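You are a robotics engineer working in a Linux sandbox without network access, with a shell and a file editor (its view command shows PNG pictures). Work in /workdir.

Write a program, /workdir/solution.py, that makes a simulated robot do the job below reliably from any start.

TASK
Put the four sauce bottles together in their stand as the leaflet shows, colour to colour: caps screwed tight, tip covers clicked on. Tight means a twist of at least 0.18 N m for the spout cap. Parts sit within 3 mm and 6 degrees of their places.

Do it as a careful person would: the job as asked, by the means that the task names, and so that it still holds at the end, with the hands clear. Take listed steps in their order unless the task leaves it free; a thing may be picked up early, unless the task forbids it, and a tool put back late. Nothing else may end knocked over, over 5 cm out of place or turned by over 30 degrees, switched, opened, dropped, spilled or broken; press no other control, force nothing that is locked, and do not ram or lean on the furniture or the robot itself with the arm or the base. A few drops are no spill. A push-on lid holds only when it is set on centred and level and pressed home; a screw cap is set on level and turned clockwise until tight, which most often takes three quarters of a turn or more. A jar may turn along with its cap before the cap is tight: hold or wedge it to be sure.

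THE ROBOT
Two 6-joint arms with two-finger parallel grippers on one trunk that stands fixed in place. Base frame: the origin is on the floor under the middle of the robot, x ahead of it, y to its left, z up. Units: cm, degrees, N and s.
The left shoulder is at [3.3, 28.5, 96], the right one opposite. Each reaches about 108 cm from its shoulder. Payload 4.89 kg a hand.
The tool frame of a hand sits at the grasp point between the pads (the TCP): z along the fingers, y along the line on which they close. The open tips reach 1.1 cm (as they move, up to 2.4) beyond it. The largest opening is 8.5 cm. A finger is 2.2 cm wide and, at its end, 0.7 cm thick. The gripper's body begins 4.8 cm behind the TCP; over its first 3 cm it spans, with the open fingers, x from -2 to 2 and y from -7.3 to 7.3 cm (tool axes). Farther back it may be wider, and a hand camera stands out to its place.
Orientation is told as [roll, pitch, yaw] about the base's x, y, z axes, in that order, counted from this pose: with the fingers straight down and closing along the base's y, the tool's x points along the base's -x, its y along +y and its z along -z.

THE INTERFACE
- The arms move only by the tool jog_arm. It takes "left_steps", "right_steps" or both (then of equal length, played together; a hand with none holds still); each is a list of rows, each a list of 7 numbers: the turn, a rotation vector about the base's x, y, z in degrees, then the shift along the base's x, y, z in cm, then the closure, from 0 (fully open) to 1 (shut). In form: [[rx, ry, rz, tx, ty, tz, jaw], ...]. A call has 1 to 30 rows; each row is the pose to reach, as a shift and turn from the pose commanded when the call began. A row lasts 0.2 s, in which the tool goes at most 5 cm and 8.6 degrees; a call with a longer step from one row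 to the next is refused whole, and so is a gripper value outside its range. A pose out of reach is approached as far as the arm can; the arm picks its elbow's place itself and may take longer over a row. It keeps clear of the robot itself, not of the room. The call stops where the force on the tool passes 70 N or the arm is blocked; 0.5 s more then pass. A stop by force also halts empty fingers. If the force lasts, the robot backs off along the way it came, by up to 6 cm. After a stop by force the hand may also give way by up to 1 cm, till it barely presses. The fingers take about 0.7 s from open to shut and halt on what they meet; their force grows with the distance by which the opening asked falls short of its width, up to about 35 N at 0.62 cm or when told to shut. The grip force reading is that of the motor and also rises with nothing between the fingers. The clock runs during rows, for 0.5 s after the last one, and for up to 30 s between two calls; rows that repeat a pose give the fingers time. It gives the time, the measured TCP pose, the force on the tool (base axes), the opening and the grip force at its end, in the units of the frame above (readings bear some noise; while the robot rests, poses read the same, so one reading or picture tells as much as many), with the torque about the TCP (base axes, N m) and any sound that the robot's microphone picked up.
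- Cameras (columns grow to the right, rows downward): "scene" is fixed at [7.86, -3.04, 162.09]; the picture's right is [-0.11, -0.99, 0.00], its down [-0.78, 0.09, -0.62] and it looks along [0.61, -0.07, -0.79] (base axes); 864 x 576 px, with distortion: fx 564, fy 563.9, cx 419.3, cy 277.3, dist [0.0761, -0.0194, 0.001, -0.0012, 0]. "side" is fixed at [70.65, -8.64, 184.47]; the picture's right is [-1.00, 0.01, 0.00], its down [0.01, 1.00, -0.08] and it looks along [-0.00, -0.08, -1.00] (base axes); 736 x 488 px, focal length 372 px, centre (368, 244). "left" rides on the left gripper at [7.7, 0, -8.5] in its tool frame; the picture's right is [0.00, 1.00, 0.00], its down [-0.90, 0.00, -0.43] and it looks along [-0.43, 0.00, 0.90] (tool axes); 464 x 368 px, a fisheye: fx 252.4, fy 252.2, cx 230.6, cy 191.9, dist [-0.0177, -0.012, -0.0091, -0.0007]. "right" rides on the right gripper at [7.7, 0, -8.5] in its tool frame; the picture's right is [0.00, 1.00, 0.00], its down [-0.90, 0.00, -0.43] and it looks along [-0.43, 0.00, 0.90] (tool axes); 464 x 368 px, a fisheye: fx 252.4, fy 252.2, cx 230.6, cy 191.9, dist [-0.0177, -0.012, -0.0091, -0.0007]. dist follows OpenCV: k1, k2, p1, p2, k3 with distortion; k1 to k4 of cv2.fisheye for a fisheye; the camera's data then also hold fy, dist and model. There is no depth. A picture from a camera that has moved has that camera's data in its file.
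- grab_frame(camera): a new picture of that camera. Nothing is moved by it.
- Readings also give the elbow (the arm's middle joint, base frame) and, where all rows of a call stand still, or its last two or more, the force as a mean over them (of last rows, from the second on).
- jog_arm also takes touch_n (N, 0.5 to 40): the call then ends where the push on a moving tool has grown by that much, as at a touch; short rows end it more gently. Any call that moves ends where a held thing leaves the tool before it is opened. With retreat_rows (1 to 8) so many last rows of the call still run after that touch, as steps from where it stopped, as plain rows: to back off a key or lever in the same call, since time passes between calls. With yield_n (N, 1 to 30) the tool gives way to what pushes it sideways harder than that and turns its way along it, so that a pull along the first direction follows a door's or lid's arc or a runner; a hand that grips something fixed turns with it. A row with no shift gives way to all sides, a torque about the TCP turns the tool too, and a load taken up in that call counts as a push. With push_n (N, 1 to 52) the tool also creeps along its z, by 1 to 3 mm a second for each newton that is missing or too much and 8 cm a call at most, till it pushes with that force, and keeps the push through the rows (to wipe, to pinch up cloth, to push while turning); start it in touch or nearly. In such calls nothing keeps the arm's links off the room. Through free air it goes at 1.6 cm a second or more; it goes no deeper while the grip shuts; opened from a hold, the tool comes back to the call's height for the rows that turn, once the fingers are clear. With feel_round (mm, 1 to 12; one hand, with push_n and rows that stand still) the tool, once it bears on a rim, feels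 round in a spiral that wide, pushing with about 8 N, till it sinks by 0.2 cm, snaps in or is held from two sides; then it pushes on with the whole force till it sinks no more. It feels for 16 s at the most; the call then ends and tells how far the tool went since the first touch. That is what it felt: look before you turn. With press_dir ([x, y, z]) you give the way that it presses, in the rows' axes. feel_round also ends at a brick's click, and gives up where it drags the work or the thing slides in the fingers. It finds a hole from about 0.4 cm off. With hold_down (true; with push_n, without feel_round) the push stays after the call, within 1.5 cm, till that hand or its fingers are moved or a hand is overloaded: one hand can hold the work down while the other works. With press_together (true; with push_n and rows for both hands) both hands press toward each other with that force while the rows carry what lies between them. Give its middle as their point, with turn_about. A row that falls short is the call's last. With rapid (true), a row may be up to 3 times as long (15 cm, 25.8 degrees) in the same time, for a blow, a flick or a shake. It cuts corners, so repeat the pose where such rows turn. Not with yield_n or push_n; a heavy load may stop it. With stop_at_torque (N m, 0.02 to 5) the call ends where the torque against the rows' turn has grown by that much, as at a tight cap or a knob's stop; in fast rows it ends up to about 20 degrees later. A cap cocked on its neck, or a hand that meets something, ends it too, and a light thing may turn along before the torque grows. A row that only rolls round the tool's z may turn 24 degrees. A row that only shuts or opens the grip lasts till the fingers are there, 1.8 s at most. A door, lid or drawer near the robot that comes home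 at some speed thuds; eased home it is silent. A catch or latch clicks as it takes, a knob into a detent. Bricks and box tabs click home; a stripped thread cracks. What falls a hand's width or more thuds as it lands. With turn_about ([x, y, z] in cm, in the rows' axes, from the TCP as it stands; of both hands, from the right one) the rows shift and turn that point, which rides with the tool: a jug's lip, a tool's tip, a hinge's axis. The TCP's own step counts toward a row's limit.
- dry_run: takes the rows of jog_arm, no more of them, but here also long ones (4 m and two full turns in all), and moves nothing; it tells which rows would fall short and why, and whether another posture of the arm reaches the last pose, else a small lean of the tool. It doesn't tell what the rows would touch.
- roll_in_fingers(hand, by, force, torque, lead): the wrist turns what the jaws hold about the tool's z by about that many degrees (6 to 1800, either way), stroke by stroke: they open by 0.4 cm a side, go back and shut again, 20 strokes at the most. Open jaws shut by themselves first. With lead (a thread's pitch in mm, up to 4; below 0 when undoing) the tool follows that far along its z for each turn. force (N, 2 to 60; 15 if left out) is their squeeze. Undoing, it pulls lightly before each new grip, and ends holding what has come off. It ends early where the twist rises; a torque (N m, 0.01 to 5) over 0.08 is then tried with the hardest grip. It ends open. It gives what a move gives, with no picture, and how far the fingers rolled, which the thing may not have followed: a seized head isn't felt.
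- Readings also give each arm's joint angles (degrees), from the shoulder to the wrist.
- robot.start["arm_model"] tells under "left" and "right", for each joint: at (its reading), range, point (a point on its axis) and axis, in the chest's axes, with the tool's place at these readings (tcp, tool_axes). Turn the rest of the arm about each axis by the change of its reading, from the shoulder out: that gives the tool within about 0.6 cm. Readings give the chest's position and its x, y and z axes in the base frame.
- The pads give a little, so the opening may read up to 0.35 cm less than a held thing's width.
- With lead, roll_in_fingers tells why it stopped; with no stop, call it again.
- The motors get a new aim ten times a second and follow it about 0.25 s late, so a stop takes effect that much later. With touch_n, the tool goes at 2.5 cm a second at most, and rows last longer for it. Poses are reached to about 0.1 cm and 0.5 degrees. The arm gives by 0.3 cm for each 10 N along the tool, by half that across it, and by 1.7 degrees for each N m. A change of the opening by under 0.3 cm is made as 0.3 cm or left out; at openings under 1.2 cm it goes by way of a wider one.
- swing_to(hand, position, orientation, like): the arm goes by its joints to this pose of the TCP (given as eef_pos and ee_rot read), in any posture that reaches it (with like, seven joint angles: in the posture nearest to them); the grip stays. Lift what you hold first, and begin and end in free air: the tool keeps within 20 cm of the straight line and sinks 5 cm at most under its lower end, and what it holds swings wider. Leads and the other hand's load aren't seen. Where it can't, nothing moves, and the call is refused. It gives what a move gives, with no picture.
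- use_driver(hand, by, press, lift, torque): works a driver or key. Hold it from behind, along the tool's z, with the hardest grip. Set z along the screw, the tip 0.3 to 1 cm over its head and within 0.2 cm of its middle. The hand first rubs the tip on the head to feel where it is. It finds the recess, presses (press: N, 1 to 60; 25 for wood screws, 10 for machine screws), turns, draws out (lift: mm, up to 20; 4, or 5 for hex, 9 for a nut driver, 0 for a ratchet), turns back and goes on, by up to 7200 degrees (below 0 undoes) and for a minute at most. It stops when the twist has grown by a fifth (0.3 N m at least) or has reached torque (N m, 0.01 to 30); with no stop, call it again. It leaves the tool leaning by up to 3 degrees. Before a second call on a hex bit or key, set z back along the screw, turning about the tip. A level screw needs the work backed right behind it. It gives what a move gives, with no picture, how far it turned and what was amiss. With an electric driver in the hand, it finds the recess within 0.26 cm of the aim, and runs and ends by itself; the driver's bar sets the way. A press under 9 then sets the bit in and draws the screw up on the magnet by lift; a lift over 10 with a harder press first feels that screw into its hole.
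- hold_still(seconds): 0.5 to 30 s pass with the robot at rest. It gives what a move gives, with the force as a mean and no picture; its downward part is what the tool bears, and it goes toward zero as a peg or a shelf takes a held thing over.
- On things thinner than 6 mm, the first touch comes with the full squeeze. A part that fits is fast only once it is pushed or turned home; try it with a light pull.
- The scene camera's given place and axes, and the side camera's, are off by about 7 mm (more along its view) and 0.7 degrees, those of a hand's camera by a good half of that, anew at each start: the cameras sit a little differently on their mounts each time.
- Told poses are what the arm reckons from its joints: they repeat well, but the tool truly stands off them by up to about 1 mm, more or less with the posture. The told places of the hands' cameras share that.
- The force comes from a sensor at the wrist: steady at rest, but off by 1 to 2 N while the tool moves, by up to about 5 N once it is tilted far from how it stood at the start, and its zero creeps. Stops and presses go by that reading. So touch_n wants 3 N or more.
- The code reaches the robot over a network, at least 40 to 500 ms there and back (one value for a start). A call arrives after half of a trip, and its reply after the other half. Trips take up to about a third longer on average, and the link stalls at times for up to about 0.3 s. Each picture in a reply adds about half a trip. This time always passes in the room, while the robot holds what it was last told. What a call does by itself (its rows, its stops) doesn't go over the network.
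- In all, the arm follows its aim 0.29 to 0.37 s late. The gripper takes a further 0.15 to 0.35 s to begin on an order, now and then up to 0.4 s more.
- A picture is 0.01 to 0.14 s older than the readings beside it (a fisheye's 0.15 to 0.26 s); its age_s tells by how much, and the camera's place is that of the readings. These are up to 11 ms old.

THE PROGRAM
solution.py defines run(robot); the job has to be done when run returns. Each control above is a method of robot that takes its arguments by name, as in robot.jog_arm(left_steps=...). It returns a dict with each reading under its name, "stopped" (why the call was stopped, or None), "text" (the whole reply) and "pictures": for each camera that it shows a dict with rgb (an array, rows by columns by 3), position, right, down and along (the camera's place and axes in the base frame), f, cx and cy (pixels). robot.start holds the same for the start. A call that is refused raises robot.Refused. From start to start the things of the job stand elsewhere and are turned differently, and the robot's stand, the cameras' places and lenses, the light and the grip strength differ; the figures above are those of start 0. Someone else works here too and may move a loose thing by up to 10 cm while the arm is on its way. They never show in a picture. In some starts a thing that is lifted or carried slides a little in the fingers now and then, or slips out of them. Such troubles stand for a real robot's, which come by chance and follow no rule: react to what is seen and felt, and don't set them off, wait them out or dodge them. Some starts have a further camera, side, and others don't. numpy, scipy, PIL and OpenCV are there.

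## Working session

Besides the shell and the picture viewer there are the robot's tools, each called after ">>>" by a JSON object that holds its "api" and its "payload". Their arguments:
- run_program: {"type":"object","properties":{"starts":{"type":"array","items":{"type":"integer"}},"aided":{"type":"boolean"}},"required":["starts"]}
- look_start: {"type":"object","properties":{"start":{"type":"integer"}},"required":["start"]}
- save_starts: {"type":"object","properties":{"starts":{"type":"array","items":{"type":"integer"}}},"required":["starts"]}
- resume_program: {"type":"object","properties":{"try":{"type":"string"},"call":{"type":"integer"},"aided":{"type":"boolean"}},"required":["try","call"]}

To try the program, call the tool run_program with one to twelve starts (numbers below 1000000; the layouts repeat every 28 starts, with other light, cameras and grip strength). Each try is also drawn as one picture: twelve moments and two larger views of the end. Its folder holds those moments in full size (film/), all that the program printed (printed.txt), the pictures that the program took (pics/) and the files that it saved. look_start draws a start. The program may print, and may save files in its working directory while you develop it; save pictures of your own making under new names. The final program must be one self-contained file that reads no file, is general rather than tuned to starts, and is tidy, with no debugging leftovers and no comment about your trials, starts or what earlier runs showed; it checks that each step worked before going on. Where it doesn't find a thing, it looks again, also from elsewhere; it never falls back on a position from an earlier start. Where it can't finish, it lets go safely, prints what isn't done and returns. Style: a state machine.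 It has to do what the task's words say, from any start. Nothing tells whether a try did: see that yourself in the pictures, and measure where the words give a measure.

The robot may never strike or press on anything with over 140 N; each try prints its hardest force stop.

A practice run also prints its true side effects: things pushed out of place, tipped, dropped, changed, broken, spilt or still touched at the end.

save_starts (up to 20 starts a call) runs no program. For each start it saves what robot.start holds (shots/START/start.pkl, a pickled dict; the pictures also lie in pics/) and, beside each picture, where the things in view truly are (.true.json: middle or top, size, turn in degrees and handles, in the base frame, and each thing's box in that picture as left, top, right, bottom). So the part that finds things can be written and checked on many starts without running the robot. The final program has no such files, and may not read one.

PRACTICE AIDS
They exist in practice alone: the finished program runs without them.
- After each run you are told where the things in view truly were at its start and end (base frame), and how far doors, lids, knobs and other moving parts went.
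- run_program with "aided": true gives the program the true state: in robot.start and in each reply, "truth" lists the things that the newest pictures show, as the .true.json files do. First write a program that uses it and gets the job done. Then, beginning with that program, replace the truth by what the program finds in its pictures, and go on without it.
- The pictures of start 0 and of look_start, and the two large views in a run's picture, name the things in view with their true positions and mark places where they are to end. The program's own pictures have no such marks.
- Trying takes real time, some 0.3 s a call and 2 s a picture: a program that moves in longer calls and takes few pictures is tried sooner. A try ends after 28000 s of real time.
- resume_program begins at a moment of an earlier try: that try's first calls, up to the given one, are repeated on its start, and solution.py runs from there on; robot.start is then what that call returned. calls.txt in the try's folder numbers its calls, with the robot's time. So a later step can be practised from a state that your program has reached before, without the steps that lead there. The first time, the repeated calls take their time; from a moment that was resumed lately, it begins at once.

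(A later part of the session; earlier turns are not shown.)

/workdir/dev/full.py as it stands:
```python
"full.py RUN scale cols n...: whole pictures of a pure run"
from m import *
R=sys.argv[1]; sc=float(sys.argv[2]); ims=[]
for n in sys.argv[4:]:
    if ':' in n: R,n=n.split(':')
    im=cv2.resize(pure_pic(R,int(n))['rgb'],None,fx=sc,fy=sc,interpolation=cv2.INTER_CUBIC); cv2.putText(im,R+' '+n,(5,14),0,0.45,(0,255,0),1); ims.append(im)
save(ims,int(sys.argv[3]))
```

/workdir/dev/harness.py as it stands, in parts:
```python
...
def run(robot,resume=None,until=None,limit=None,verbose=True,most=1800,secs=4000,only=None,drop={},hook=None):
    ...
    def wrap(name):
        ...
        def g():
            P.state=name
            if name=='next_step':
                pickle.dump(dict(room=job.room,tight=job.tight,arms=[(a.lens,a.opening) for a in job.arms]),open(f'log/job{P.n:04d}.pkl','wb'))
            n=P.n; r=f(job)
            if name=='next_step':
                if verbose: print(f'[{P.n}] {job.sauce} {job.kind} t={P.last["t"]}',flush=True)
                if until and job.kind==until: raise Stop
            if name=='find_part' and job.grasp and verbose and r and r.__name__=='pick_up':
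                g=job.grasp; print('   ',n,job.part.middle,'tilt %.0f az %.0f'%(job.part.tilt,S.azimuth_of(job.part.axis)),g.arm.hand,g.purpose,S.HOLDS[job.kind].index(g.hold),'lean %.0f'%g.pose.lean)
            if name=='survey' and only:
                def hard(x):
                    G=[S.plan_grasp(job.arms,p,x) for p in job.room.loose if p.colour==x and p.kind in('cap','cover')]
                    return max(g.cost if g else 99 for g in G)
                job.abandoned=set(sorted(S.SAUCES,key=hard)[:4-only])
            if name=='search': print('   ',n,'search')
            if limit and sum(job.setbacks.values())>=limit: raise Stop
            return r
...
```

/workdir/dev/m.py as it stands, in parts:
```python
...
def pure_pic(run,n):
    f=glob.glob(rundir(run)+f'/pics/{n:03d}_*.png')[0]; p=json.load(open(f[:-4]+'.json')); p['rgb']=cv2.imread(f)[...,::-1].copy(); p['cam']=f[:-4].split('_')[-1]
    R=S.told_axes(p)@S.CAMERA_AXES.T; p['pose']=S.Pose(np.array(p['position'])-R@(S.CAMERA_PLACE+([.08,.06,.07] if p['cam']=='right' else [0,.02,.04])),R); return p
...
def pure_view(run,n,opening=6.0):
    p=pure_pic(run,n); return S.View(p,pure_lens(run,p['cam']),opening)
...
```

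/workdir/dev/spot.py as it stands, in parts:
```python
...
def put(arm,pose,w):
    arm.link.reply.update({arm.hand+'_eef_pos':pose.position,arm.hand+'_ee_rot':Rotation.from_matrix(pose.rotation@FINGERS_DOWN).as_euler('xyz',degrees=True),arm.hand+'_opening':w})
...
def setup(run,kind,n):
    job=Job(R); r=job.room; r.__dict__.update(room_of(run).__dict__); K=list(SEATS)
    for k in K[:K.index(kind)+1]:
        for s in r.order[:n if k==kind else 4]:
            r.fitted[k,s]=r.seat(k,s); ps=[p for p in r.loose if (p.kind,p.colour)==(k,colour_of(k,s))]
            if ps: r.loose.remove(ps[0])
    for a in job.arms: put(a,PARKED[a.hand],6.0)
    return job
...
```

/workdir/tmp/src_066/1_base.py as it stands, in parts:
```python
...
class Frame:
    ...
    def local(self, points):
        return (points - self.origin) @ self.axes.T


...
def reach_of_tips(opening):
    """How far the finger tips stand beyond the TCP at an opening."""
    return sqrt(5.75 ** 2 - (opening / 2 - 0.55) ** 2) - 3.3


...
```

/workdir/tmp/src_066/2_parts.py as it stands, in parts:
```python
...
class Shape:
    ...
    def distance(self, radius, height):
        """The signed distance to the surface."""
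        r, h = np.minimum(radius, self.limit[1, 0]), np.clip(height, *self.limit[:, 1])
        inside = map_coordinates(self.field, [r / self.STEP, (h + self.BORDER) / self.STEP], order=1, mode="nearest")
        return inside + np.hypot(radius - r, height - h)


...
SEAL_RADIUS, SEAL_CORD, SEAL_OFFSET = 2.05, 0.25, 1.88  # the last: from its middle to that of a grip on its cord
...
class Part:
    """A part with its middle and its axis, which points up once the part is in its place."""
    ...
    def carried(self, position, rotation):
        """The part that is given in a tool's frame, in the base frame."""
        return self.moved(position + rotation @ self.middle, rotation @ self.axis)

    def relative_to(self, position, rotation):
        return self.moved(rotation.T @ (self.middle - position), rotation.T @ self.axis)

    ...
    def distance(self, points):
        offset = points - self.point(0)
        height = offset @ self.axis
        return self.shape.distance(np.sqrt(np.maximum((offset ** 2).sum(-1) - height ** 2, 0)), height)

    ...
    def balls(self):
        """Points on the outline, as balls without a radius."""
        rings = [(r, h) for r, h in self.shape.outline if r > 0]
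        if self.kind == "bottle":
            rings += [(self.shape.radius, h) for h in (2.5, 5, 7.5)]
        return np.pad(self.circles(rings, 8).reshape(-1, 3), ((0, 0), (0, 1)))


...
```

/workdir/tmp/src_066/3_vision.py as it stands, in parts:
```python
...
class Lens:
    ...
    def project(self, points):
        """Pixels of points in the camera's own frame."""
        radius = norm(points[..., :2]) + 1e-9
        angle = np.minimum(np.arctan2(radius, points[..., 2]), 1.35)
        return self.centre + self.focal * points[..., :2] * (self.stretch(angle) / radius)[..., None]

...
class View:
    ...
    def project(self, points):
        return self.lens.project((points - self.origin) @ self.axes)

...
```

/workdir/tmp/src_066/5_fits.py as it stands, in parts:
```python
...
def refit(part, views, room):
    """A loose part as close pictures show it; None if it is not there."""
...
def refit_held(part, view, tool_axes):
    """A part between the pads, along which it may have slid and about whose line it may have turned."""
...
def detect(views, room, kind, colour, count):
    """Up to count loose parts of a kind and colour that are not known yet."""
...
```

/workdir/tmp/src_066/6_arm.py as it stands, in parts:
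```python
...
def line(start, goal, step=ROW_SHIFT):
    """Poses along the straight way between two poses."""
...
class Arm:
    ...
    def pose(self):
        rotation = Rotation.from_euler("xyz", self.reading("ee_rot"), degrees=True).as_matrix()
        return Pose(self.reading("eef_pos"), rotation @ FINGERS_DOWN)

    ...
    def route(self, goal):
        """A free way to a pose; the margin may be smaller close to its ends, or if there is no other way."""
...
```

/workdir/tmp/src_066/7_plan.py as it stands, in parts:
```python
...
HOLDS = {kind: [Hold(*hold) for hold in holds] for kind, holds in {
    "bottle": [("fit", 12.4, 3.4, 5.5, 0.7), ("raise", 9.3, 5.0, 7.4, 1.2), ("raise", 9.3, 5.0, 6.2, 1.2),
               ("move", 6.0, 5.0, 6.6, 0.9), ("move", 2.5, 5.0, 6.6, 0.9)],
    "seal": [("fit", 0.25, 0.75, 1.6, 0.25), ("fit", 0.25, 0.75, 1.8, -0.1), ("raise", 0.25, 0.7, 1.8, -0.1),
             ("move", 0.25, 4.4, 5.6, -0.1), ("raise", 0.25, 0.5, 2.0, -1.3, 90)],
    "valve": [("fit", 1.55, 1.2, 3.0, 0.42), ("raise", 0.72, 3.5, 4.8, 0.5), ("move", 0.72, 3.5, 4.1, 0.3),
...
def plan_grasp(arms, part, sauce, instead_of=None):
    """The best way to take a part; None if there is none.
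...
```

View /workdir/tmp/b1.png

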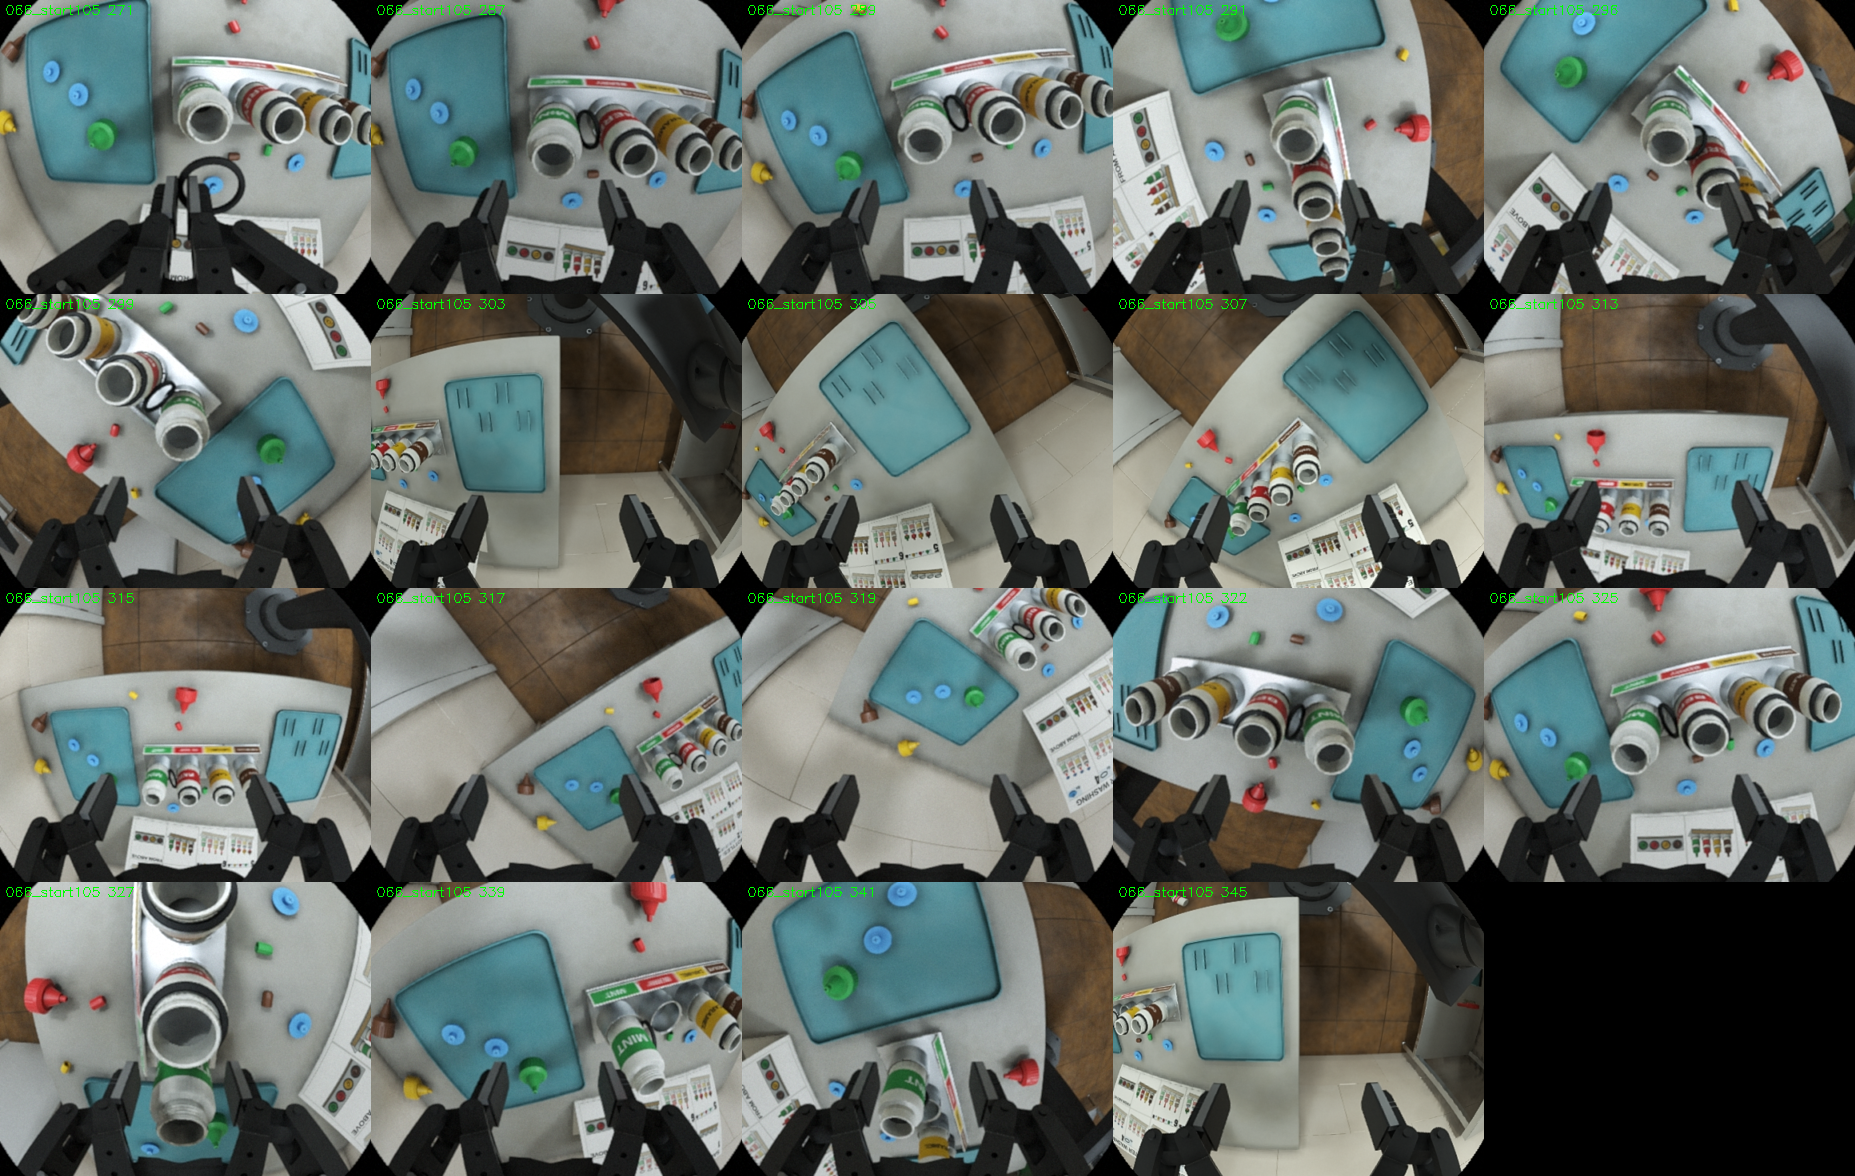

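View /workdir/tmp/b2.png

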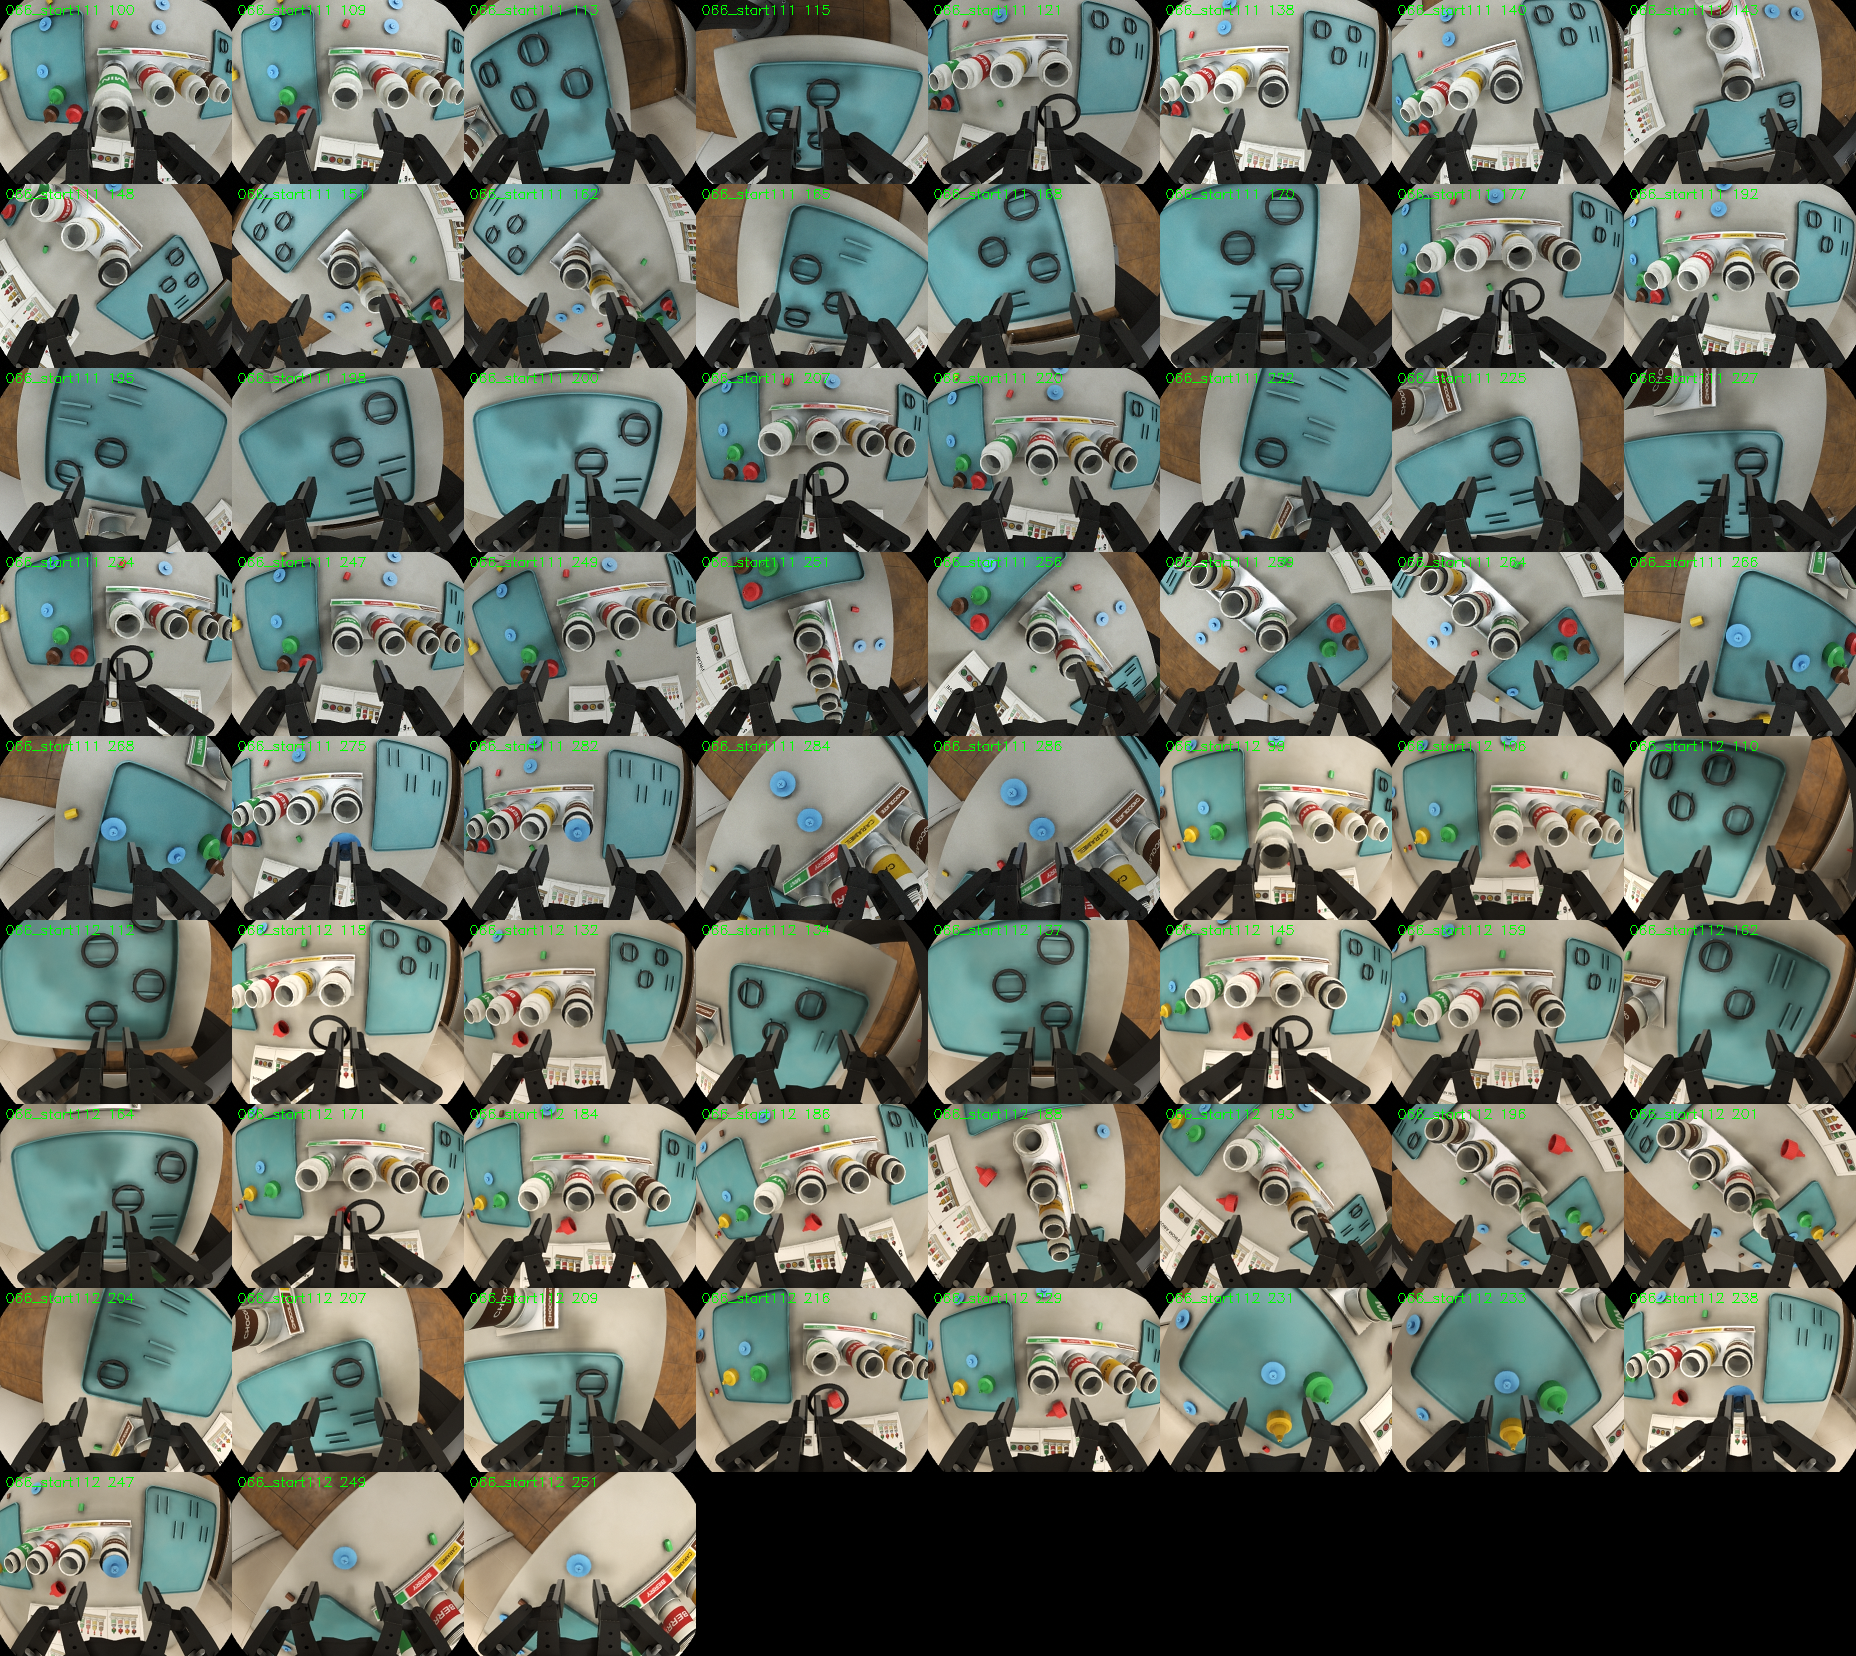

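View /workdir/tmp/b3.png

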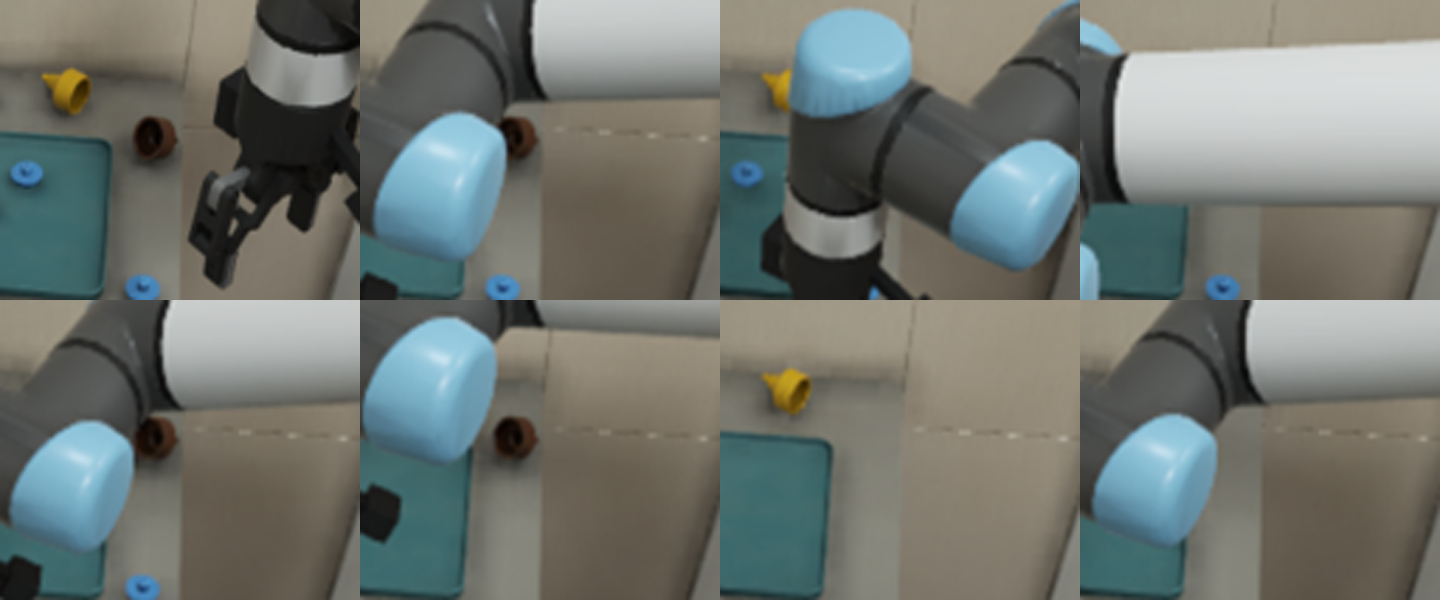

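```bash
cd /workdir/dev; L() { ls ../runs/$1/pics | grep png | grep -v ^000 | cut -d_ -f1 | sed 's/^0*//' | sort -n | awk -v a=$2 -v b=$3 '$1>=a&&$1<=b'; }; ./py full.py 066_start109 0.8 5 $(L 066_start109 290 362); cp ../tmp/a.png ../tmp/b1.png; sed -n 219,323p src/5_fits*; sed -n 388,410p src/5_fits*; grep -n "def find_seals" -A22 src/*; paste <(L 066_start109 1 362) <(grep grab ../runs/066_start109/calls.txt | head -$(L 066_start109 1 362 | wc -l)) | tail -22
```

```text
# Circular edges, each (radius, 1 if it is brighter outside else -1).
MOUTH_EDGES = ((MOUTH_RADIUS, 1),)
FLANGE_EDGES, FLANGE_HEIGHT = ((SHAPES["valve"].radius, -1),), 0.82


def fit_ring(views, centre, edges, reach, layer="light", limit=0.6):
    """The centre of level circular edges, and their contrast."""
    gap = max(0.08, 1.2 * min(view.scale(centre) for view in views))
    pattern = np.concatenate([ring(radius + side * gap, radius - side * gap) for radius, side in edges], 1)
    frame, score = search(pattern, lambda pairs: contrast(views, pairs, layer, limit), Frame(centre, 0),
                          [(reach, gap), (reach, gap), FIXED])
    return frame.origin, score


def cord_contrast(views, middles, axes):
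    """For many poses of a seal: how much darker its cord is than what lies on either side of it."""
    first = unit(np.cross(axes, [1, 0, 0]))
    outward = ring(1, 1, 32)[0] @ np.stack([first, np.cross(axes, first), axes], 1)
    cord, total = middles[:, None] + (SEAL_RADIUS - 0.04) * outward, 0
    for view, side in product(views, (1, -1)):
        aside = side * unit(np.cross(np.cross(axes[:, None], outward), cord - view.origin))
        pairs = np.stack([cord + aside * (SEAL_CORD + gap) for gap in (0.11, -0.11)], 1)
        total = total + contrast([view], pairs, limit=0.6)
    return total / (2 * len(views))


def fit_seal(views, families):
    """The seal that shows best among some families of poses; None if none shows well.

    Each family is a function from changes to middles and axes, the changes' reaches, and the trust in it.
    """
    seal, best = None, 0.2
    for poses, reaches, trust in families:
        found = differential_evolution(lambda changes: -trust * cord_contrast(views, *poses(changes.T)),
                                       np.outer(reaches, (-1, 1)), seed=0, popsize=40, tol=0.002, recombination=0.9,
                                       strategy="randtobest1bin", polish=False, vectorized=True, updating="deferred")
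        if -found.fun > best:
            middles, axes = poses(found.x[None])
            seal, best = Part("seal", "black", middles[0], axes[0] * np.sign(axes[0, 2])), -found.fun
    return seal


def poses_near(seal, view, changes):
    """The middles and axes of a seal that is shifted, both level and along the line of sight, and tilted."""
    sight = view.origin - seal.middle
    middles = seal.middle + changes[:, :3] * FLAT + np.outer(changes[:, 2], sight / sight[2])
    return middles, Rotation.from_rotvec(changes[:, [3, 4, 4]] * FLAT, degrees=True).apply(seal.axis)


def black_lines(view, room):
    """The pixels that show thin black things other than the known seals."""
    lines = cv2.morphologyEx(view.light, cv2.MORPH_BLACKHAT, np.ones((13, 13), np.uint8)) > 0.55
    known = sum((view.silhouette(part) for part in room.parts if part.kind == "seal"), ~view.open)
    return lines & (view.chroma < 0.12) & ~morph(known > 0, cv2.MORPH_DILATE, 5)


def find_stray_seal(views, room):
    """A list of at most one seal that lies, leans or stands anywhere; two pictures must show much of its cord."""
    lines, found = {view: black_lines(view, room) for view in views}, []

    def evidence(seal):
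        cord = seal.circles([(SEAL_RADIUS, SEAL_CORD)], 48)[0]
        if min(room.to_things(cord).min(), room.to_ground(cord).min()) < -0.3:
            return 0
        return sorted(view.under(lines[view], view.project(cord)).mean() for view in views)[-2]

    for level in (TABLE_TOP + SEAL_RADIUS, CUP_RIM + SEAL_RADIUS, CUP_FLOOR + BOTTLE_HEIGHT - SEAL_CORD):
        spots = table_map(room, level)
        density = np.array([cv2.blur(view.under(lines[view], view.project(spots)) * 1.0, (25, 25)) for view in views])
        possible = (room.to_things(spots) > 0.3) & ((level < CUP_RIM) | (room.floor_under(spots) >= CUP_FLOOR))
        for spot in peaks(np.sort(density, 0)[-2:][0] * possible, spots, 0.07, 3.0)[:10]:
            guess, marked = Part("seal", "black", spot), density[:, norm(spots - spot) == 0][:, 0] > 0.05
            seen_in = best_views(guess, spot + UP, compress(views, marked), room)
            if len(seen_in) > 1:
                found.append(fit_seal(seen_in, [(partial(poses_near, guess, seen_in[0]), (1.8, 1.8, 1.8, 90, 90), 1)]))
    return [seal for seal in sorted(filter(None, found), key=evidence)[-1:] if evidence(seal) > 0.42]


def refit_seal(seal, views, room):
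    """A loose seal on a bottle, on its ribs or on the ground; it takes two pictures to tell how it leans."""
    sight, stereo = views[0].origin - seal.middle, len(views) > 1

    def poses(changes, floor=None):
        middles, axes = seal.middle + changes[:, :3] * FLAT, unit(changes[:, [2, 3, 3]] * FLAT + UP)
        floor = floor or room.floor_under(middles + SEAL_RADIUS * unit(axes * FLAT))
        rise = floor + SEAL_CORD + SEAL_RADIUS * norm(axes * FLAT) - seal.middle[2]
        return middles + np.outer(rise, sight / sight[2]), axes

    as_before = [(partial(poses_near, seal, views[0]), (1, 1, 0.6 * stereo, 15 * stereo, 15 * stereo), 0.9)]
    if seal.lowest > CUP_RIM:
        return fit_seal(views, as_before + [(partial(poses, floor=CUP_FLOOR + height), (1, 1, slope, slope), 1.0)
                                            for height, slope in ((SHOULDER, 0.6), (BOTTLE_HEIGHT, 0))])
    flat = [(partial(poses, floor=floor), (1, 1, 0, 0), 1.0) for floor in (RIB_TOP, room.floor_under(seal.middle))]
    return fit_seal(views, as_before + flat + [(poses, (1, 1, 1.2, 1.2), 0.93)] * stereo)


def refit_held_seal(seal, view, tool_axes):
    """A seal that is held by its cord, as it was taken or else turned about that point."""
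    lever = tool_axes[:, 1] * SEAL_OFFSET * np.sign((seal.middle - view.origin) @ tool_axes[:, 1])

    def poses(changes):
        turns = Rotation.from_rotvec(changes[:, 3:] @ tool_axes.T[:2], degrees=True)
        return seal.middle - lever + turns.apply(lever) + changes[:, :3] @ tool_axes.T, turns.apply(seal.axis)

    return fit_seal([view], [(poses, (0.6, 0.3, 0, 0, 0), 1.0), (poses, (0.8, 0.04, 0.7, 25, 25), 0.88)])


def detect(views, room, kind, colour, count):
    """Up to count loose parts of a kind and colour that are not known yet."""
    if kind == "seal":
        found = count == 1 and find_stray_seal(views, room) or find_seals(views, room)
    elif kind == "bottle":
        found = [bottle for bottle in find_bottles(views, room) if bottle.colour == colour]
    else:
        found = []
    found = [part for part in found if all(norm(part.middle - other.middle) > 3 for other in room.parts)]
    return found[:count] if found or kind == "seal" else find_parts(views, room, kind, colour, count)
src/4_survey.py:174:def find_seals(views, room):
src/4_survey.py-175-    """Dark rings that lie on the ribs, the trays or the table."""
src/4_survey.py-176-    found = []
src/4_survey.py-177-    for floor in (RIB_TOP, TABLE_TOP + 0.3):
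src/4_survey.py-178-        spots = table_map(room, floor + SEAL_CORD)
src/4_survey.py-179-        scores = np.sort([ring_map(view, spots, (1.2, 2.9), SEAL_RADIUS) for view in views], 0)[-2:].mean(0)
src/4_survey.py-180-        for spot in peaks(scores * (room.to_stand(spots) > 1.5), spots, 0.17, 3.5):
src/4_survey.py-181-            if all(norm(spot - seal.middle) > 3.5 for seal in found):
src/4_survey.py-182-                found.append(Part("seal", "black", spot))
src/4_survey.py-183-    return found
src/4_survey.py-184-
src/4_survey.py-185-
src/4_survey.py-186-def bottle_wall(view, foot, heights):
src/4_survey.py-187-    """Pixels of the side of a standing bottle that faces a camera, a row for each height; None if not in view."""
src/4_survey.py-188-    facing = unit((view.origin - foot) * FLAT)
src/4_survey.py-189-    rim = np.array([foot + BOTTLE_RADIUS * facing @ turn(UP * angle) for angle in span(56, 14)])
src/4_survey.py-190-    pixels = view.project(np.array([rim + UP * height for height in heights]))
src/4_survey.py-191-    steep = angle_between(view.origin - foot - UP * LABEL_BAND[1], UP) < 10
src/4_survey.py-192-    return None if steep or not view.under(view.open, pixels).all() else pixels
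src/4_survey.py-193-
src/4_survey.py-194-
src/4_survey.py-195-def label_evidence(views, foot):
src/4_survey.py-196-    """How much darker than its body the label of a bottle that stands here is, and how well each colour covers it."""
279	240 507.6 s grab_frame
288	248 525.6 s grab_frame
290	250 530.0 s grab_frame
292	252 534.0 s grab_frame
294	254 535.7 s grab_frame
297	257 546.3 s grab_frame
302	261 558.1 s grab_frame
305	264 565.7 s grab_frame
318	276 593.3 s grab_frame
321	279 601.0 s grab_frame
323	281 603.2 s grab_frame
330	287 620.2 s grab_frame
337	294 632.8 s grab_frame
339	296 637.5 s grab_frame
341	298 640.5 s grab_frame
343	300 644.7 s grab_frame
348	304 656.1 s grab_frame
350	306 658.9 s grab_frame
352	308 662.0 s grab_frame
357	313 675.7 s grab_frame
359	315 678.5 s grab_frame
361	317 681.2 s grab_frame
```

View /workdir/tmp/b1.png

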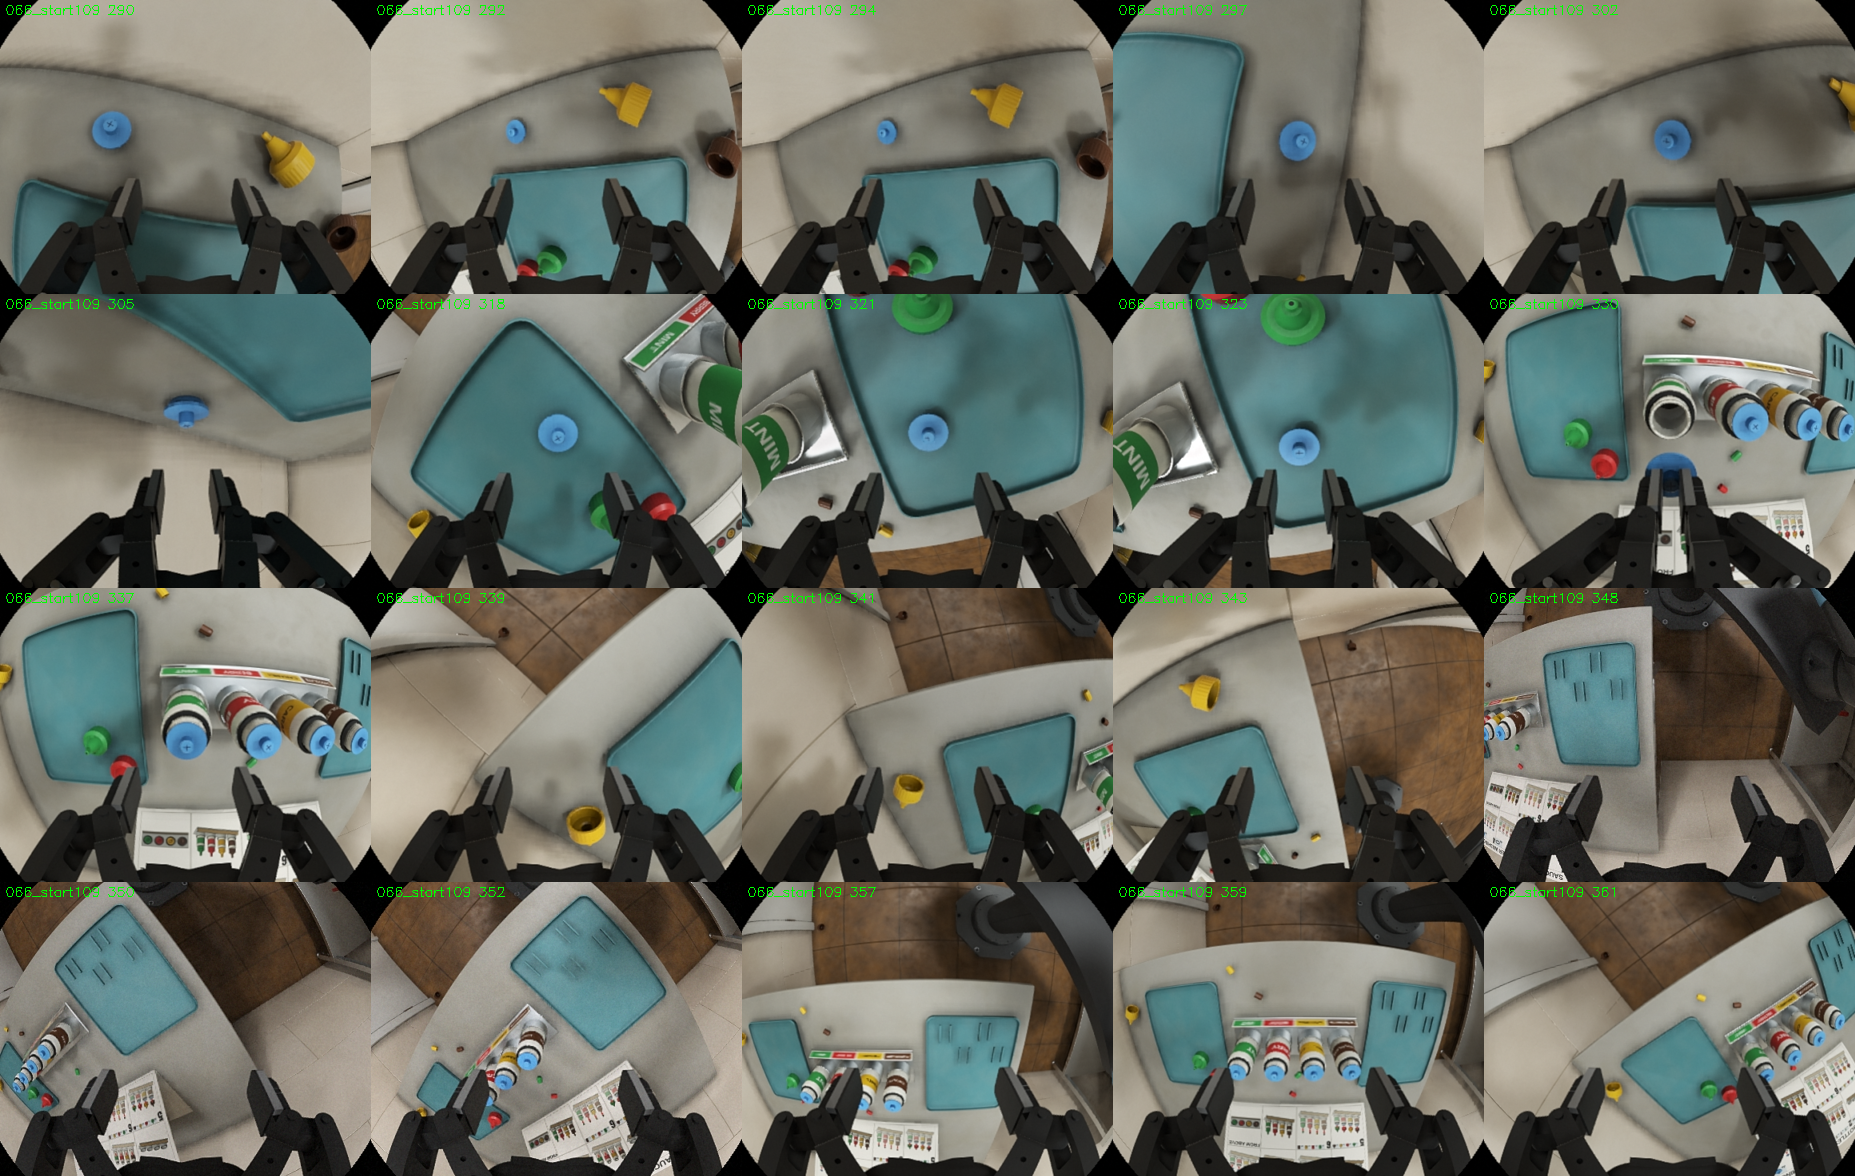

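```bash
cd /workdir/dev; cat > e6.py <<'F'
from spot import *
R_='066_start109'
job=setup(R_,'cap',0); r=job.room; a=job.arms[0]
cap=[p for p in r.loose if (p.kind,p.colour)==('cap','brown')][0]; print(cap.middle,cap.axis,r.table.local(cap.middle))
ns=[275,277,279,288,290,292,294,297,302,305,318,321,323,330,337,339]
for n,m in zip(ns,ns[1:]):
    p,q=pure_pic(R_,n)['pose'],pure_pic(R_,m)['pose']; put(a,p,6.)
    try: path=a.route(q)
    except Setback as e: path=line(p,q); print(e)
    d=[]
    for x in path:
        b=a.balls(x,6.,None,True); c=cap.distance(b[:,:3])-b[:,3]; d.append((round(c.min(),1),int(c.argmin())))
    v=pure_view(R_,m)
    print(n,m,'lean %.0f'%q.lean,q.position,min(d),d[-1],'table px',v.project(cap.middle).round(),'floor px',v.project(np.array([72.3,-73.2,1.7])).round())
F
./py e6.py & cat > e7.py <<'F'
from spot import *
R_='066_start105'
job=setup(R_,'seal',3); r=job.room; r.loose=[p for p in r.loose if p.kind!='seal']
vs=[pure_view(R_,n,8.53) for n in (303,305,307,313,315,317,319)]
f=detect(vs,r,'seal','black',1); print([(p.middle,p.axis) for p in f])
cl=[pure_view(R_,n,8.53) for n in (322,325)]
s=refit(f[0],cl,r); print('refit',s.middle,s.axis,s.lowest,s.tilt)
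r.loose.append(s); g=plan_grasp(job.arms,s,'green'); print(g and (g.hold,g.purpose,g.pose.position,g.pose.lean))
v=pure_view(R_,327,5.6); print(pure_pic(R_,327)['pose'].position)
s2=refit(s,[v],r); print(s2 and (s2.middle,s2.axis))
for n in (193,221,245,271):
    p=pure_pic(R_,n)['pose']; v=pure_view(R_,n,0.75); h=HOLDS['seal'][0]
    held=Part('seal','black',[0,SEAL_OFFSET*(-1 if n==193 else 1),reach_of_tips(h.width)-h.depth],[0,0,-1]); l=refit_held(held.carried(*p),v,p.rotation).relative_to(*p); print(n,held.middle,l.middle,l.axis)
F
./py e7.py; wait; grep -n grab ../runs/066_start105/calls.txt | sed -n 44,49p; sed -n 222,245p ../runs/066_start105/calls.txt | tr '\n' ';'
```

```text
[ 88.04 -49.77  73.63] [-0.01 -0.86 -0.51] [84.73  2.42  1.63]
275 277 lean 30 [104.82 -39.08  80.38] (np.float64(11.2), 92) (np.float64(11.2), 92) table px [ 32. -26.] floor px [114. -70.]
277 279 lean 30 [106.46 -38.79  80.05] (np.float64(11.7), 92) (np.float64(11.7), 92) table px [ 36. -29.] floor px [119. -73.]
279 288 lean 30 [103.42 -38.08  79.7 ] (np.float64(10.2), 43) (np.float64(10.2), 43) table px [507. 225.] floor px [451. 139.]
288 290 lean 45 [103.45 -34.32  78.03] (np.float64(11.4), 42) (np.float64(11.9), 4) table px [427. 281.] floor px [313. 272.]
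290 292 lean 30 [ 98.83 -39.04  87.58] (np.float64(12.6), 30) (np.float64(12.6), 30) table px [446. 182.] floor px [435. 134.]
292 294 lean 30 [ 98.91 -39.13  87.59] (np.float64(12.6), 30) (np.float64(12.6), 30) table px [446. 183.] floor px [435. 134.]
294 297 lean 30 [107.86 -34.82  79.67] (np.float64(12.7), 30) (np.float64(14.0), 5) table px [145. 426.] floor px [131. 307.]
297 302 lean 30 [107.88 -33.1   79.66] (np.float64(14.1), 5) (np.float64(14.1), 5) table px [525. 208.] floor px [467. 134.]
302 305 lean 52 [109.02 -33.72  79.52] (np.float64(5.9), 5) (np.float64(5.9), 5) table px [-41.  78.] floor px [ 99. -72.]
305 318 lean 0 [ 87.49 -26.3   81.58] (np.float64(8.8), 5) (np.float64(17.6), 58) table px [ 10. 195.] floor px [104.  71.]
318 321 lean 0 [ 85.59 -26.75  81.61] (np.float64(17.2), 16) (np.float64(17.2), 16) table px [416. 261.] floor px [315. 190.]
321 323 lean 0 [ 86.48 -26.25  80.78] (np.float64(17.3), 16) (np.float64(17.3), 16) table px [415. 272.] floor px [315. 193.]
323 330 lean 0 [ 82.88 -12.32  93.54] (np.float64(18.0), 16) (np.float64(36.0), 65) table px [28. 20.] floor px [142.  -9.]
330 337 lean 0 [ 81.18 -13.98  93.38] (np.float64(34.6), 65) (np.float64(34.6), 65) table px [27. 32.] floor px [143.  -5.]
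337 339 lean 0 [ 89.   -49.8   81.64] (np.float64(3.4), 27) (np.float64(3.4), 27) table px [233. 175.] floor px [164.  57.]
[(array([78.79, -4.5 , 78.84]), array([ 0.62, -0.63,  0.46]))]
refit [78.62 -4.55 78.87] [ 0.65 -0.62  0.44] 76.79437055547784 64.06288697805769
(Hold(use='move', height=0.25, width=4.4, opening=5.6, depth=-0.1, skew=0), 'move', array([78.62, -4.55, 81.18]), 0.00011459347208369784)
[78.63 -4.5  85.74]
None
193 [ 0.   -1.88  2.2 ] [ 0.17 -1.91  2.2 ] [ 0. -0. -1.]
221 [0.   1.88 2.2 ] [0.04 1.92 2.2 ] [ 0. -0. -1.]
245 [0.   1.88 2.2 ] [0.08 1.88 2.2 ] [-0.  0. -1.]
271 [0.   1.88 2.2 ] [0.04 1.91 2.2 ] [-0. -0. -1.]
209:209 505.4 s grab_frame
222:222 528.7 s grab_frame
224:224 533.2 s grab_frame
226:226 538.1 s grab_frame
233:233 554.4 s grab_frame
248:248 582.7 s grab_frame
222 528.7 s grab_frame;223 532.9 s jog_arm;224 533.2 s grab_frame;225 537.9 s jog_arm;226 538.1 s grab_frame;227 540.3 s jog_arm;228 543.2 s jog_arm;229 545.1 s jog_arm;230 546.8 s jog_arm;231 552.1 s jog_arm;232 554.2 s jog_arm;233 554.4 s grab_frame;234 556.4 s jog_arm;235 557.8 s jog_arm;236 559.2 s jog_arm;237 561.6 s jog_arm;238 563.4 s jog_arm;239 565.0 s jog_arm;240 566.5 s jog_arm;241 567.8 s jog_arm;242 571.9 s jog_arm;243 575.1 s jog_arm;244 578.0 s jog_arm;245 579.5 s jog_arm;
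```

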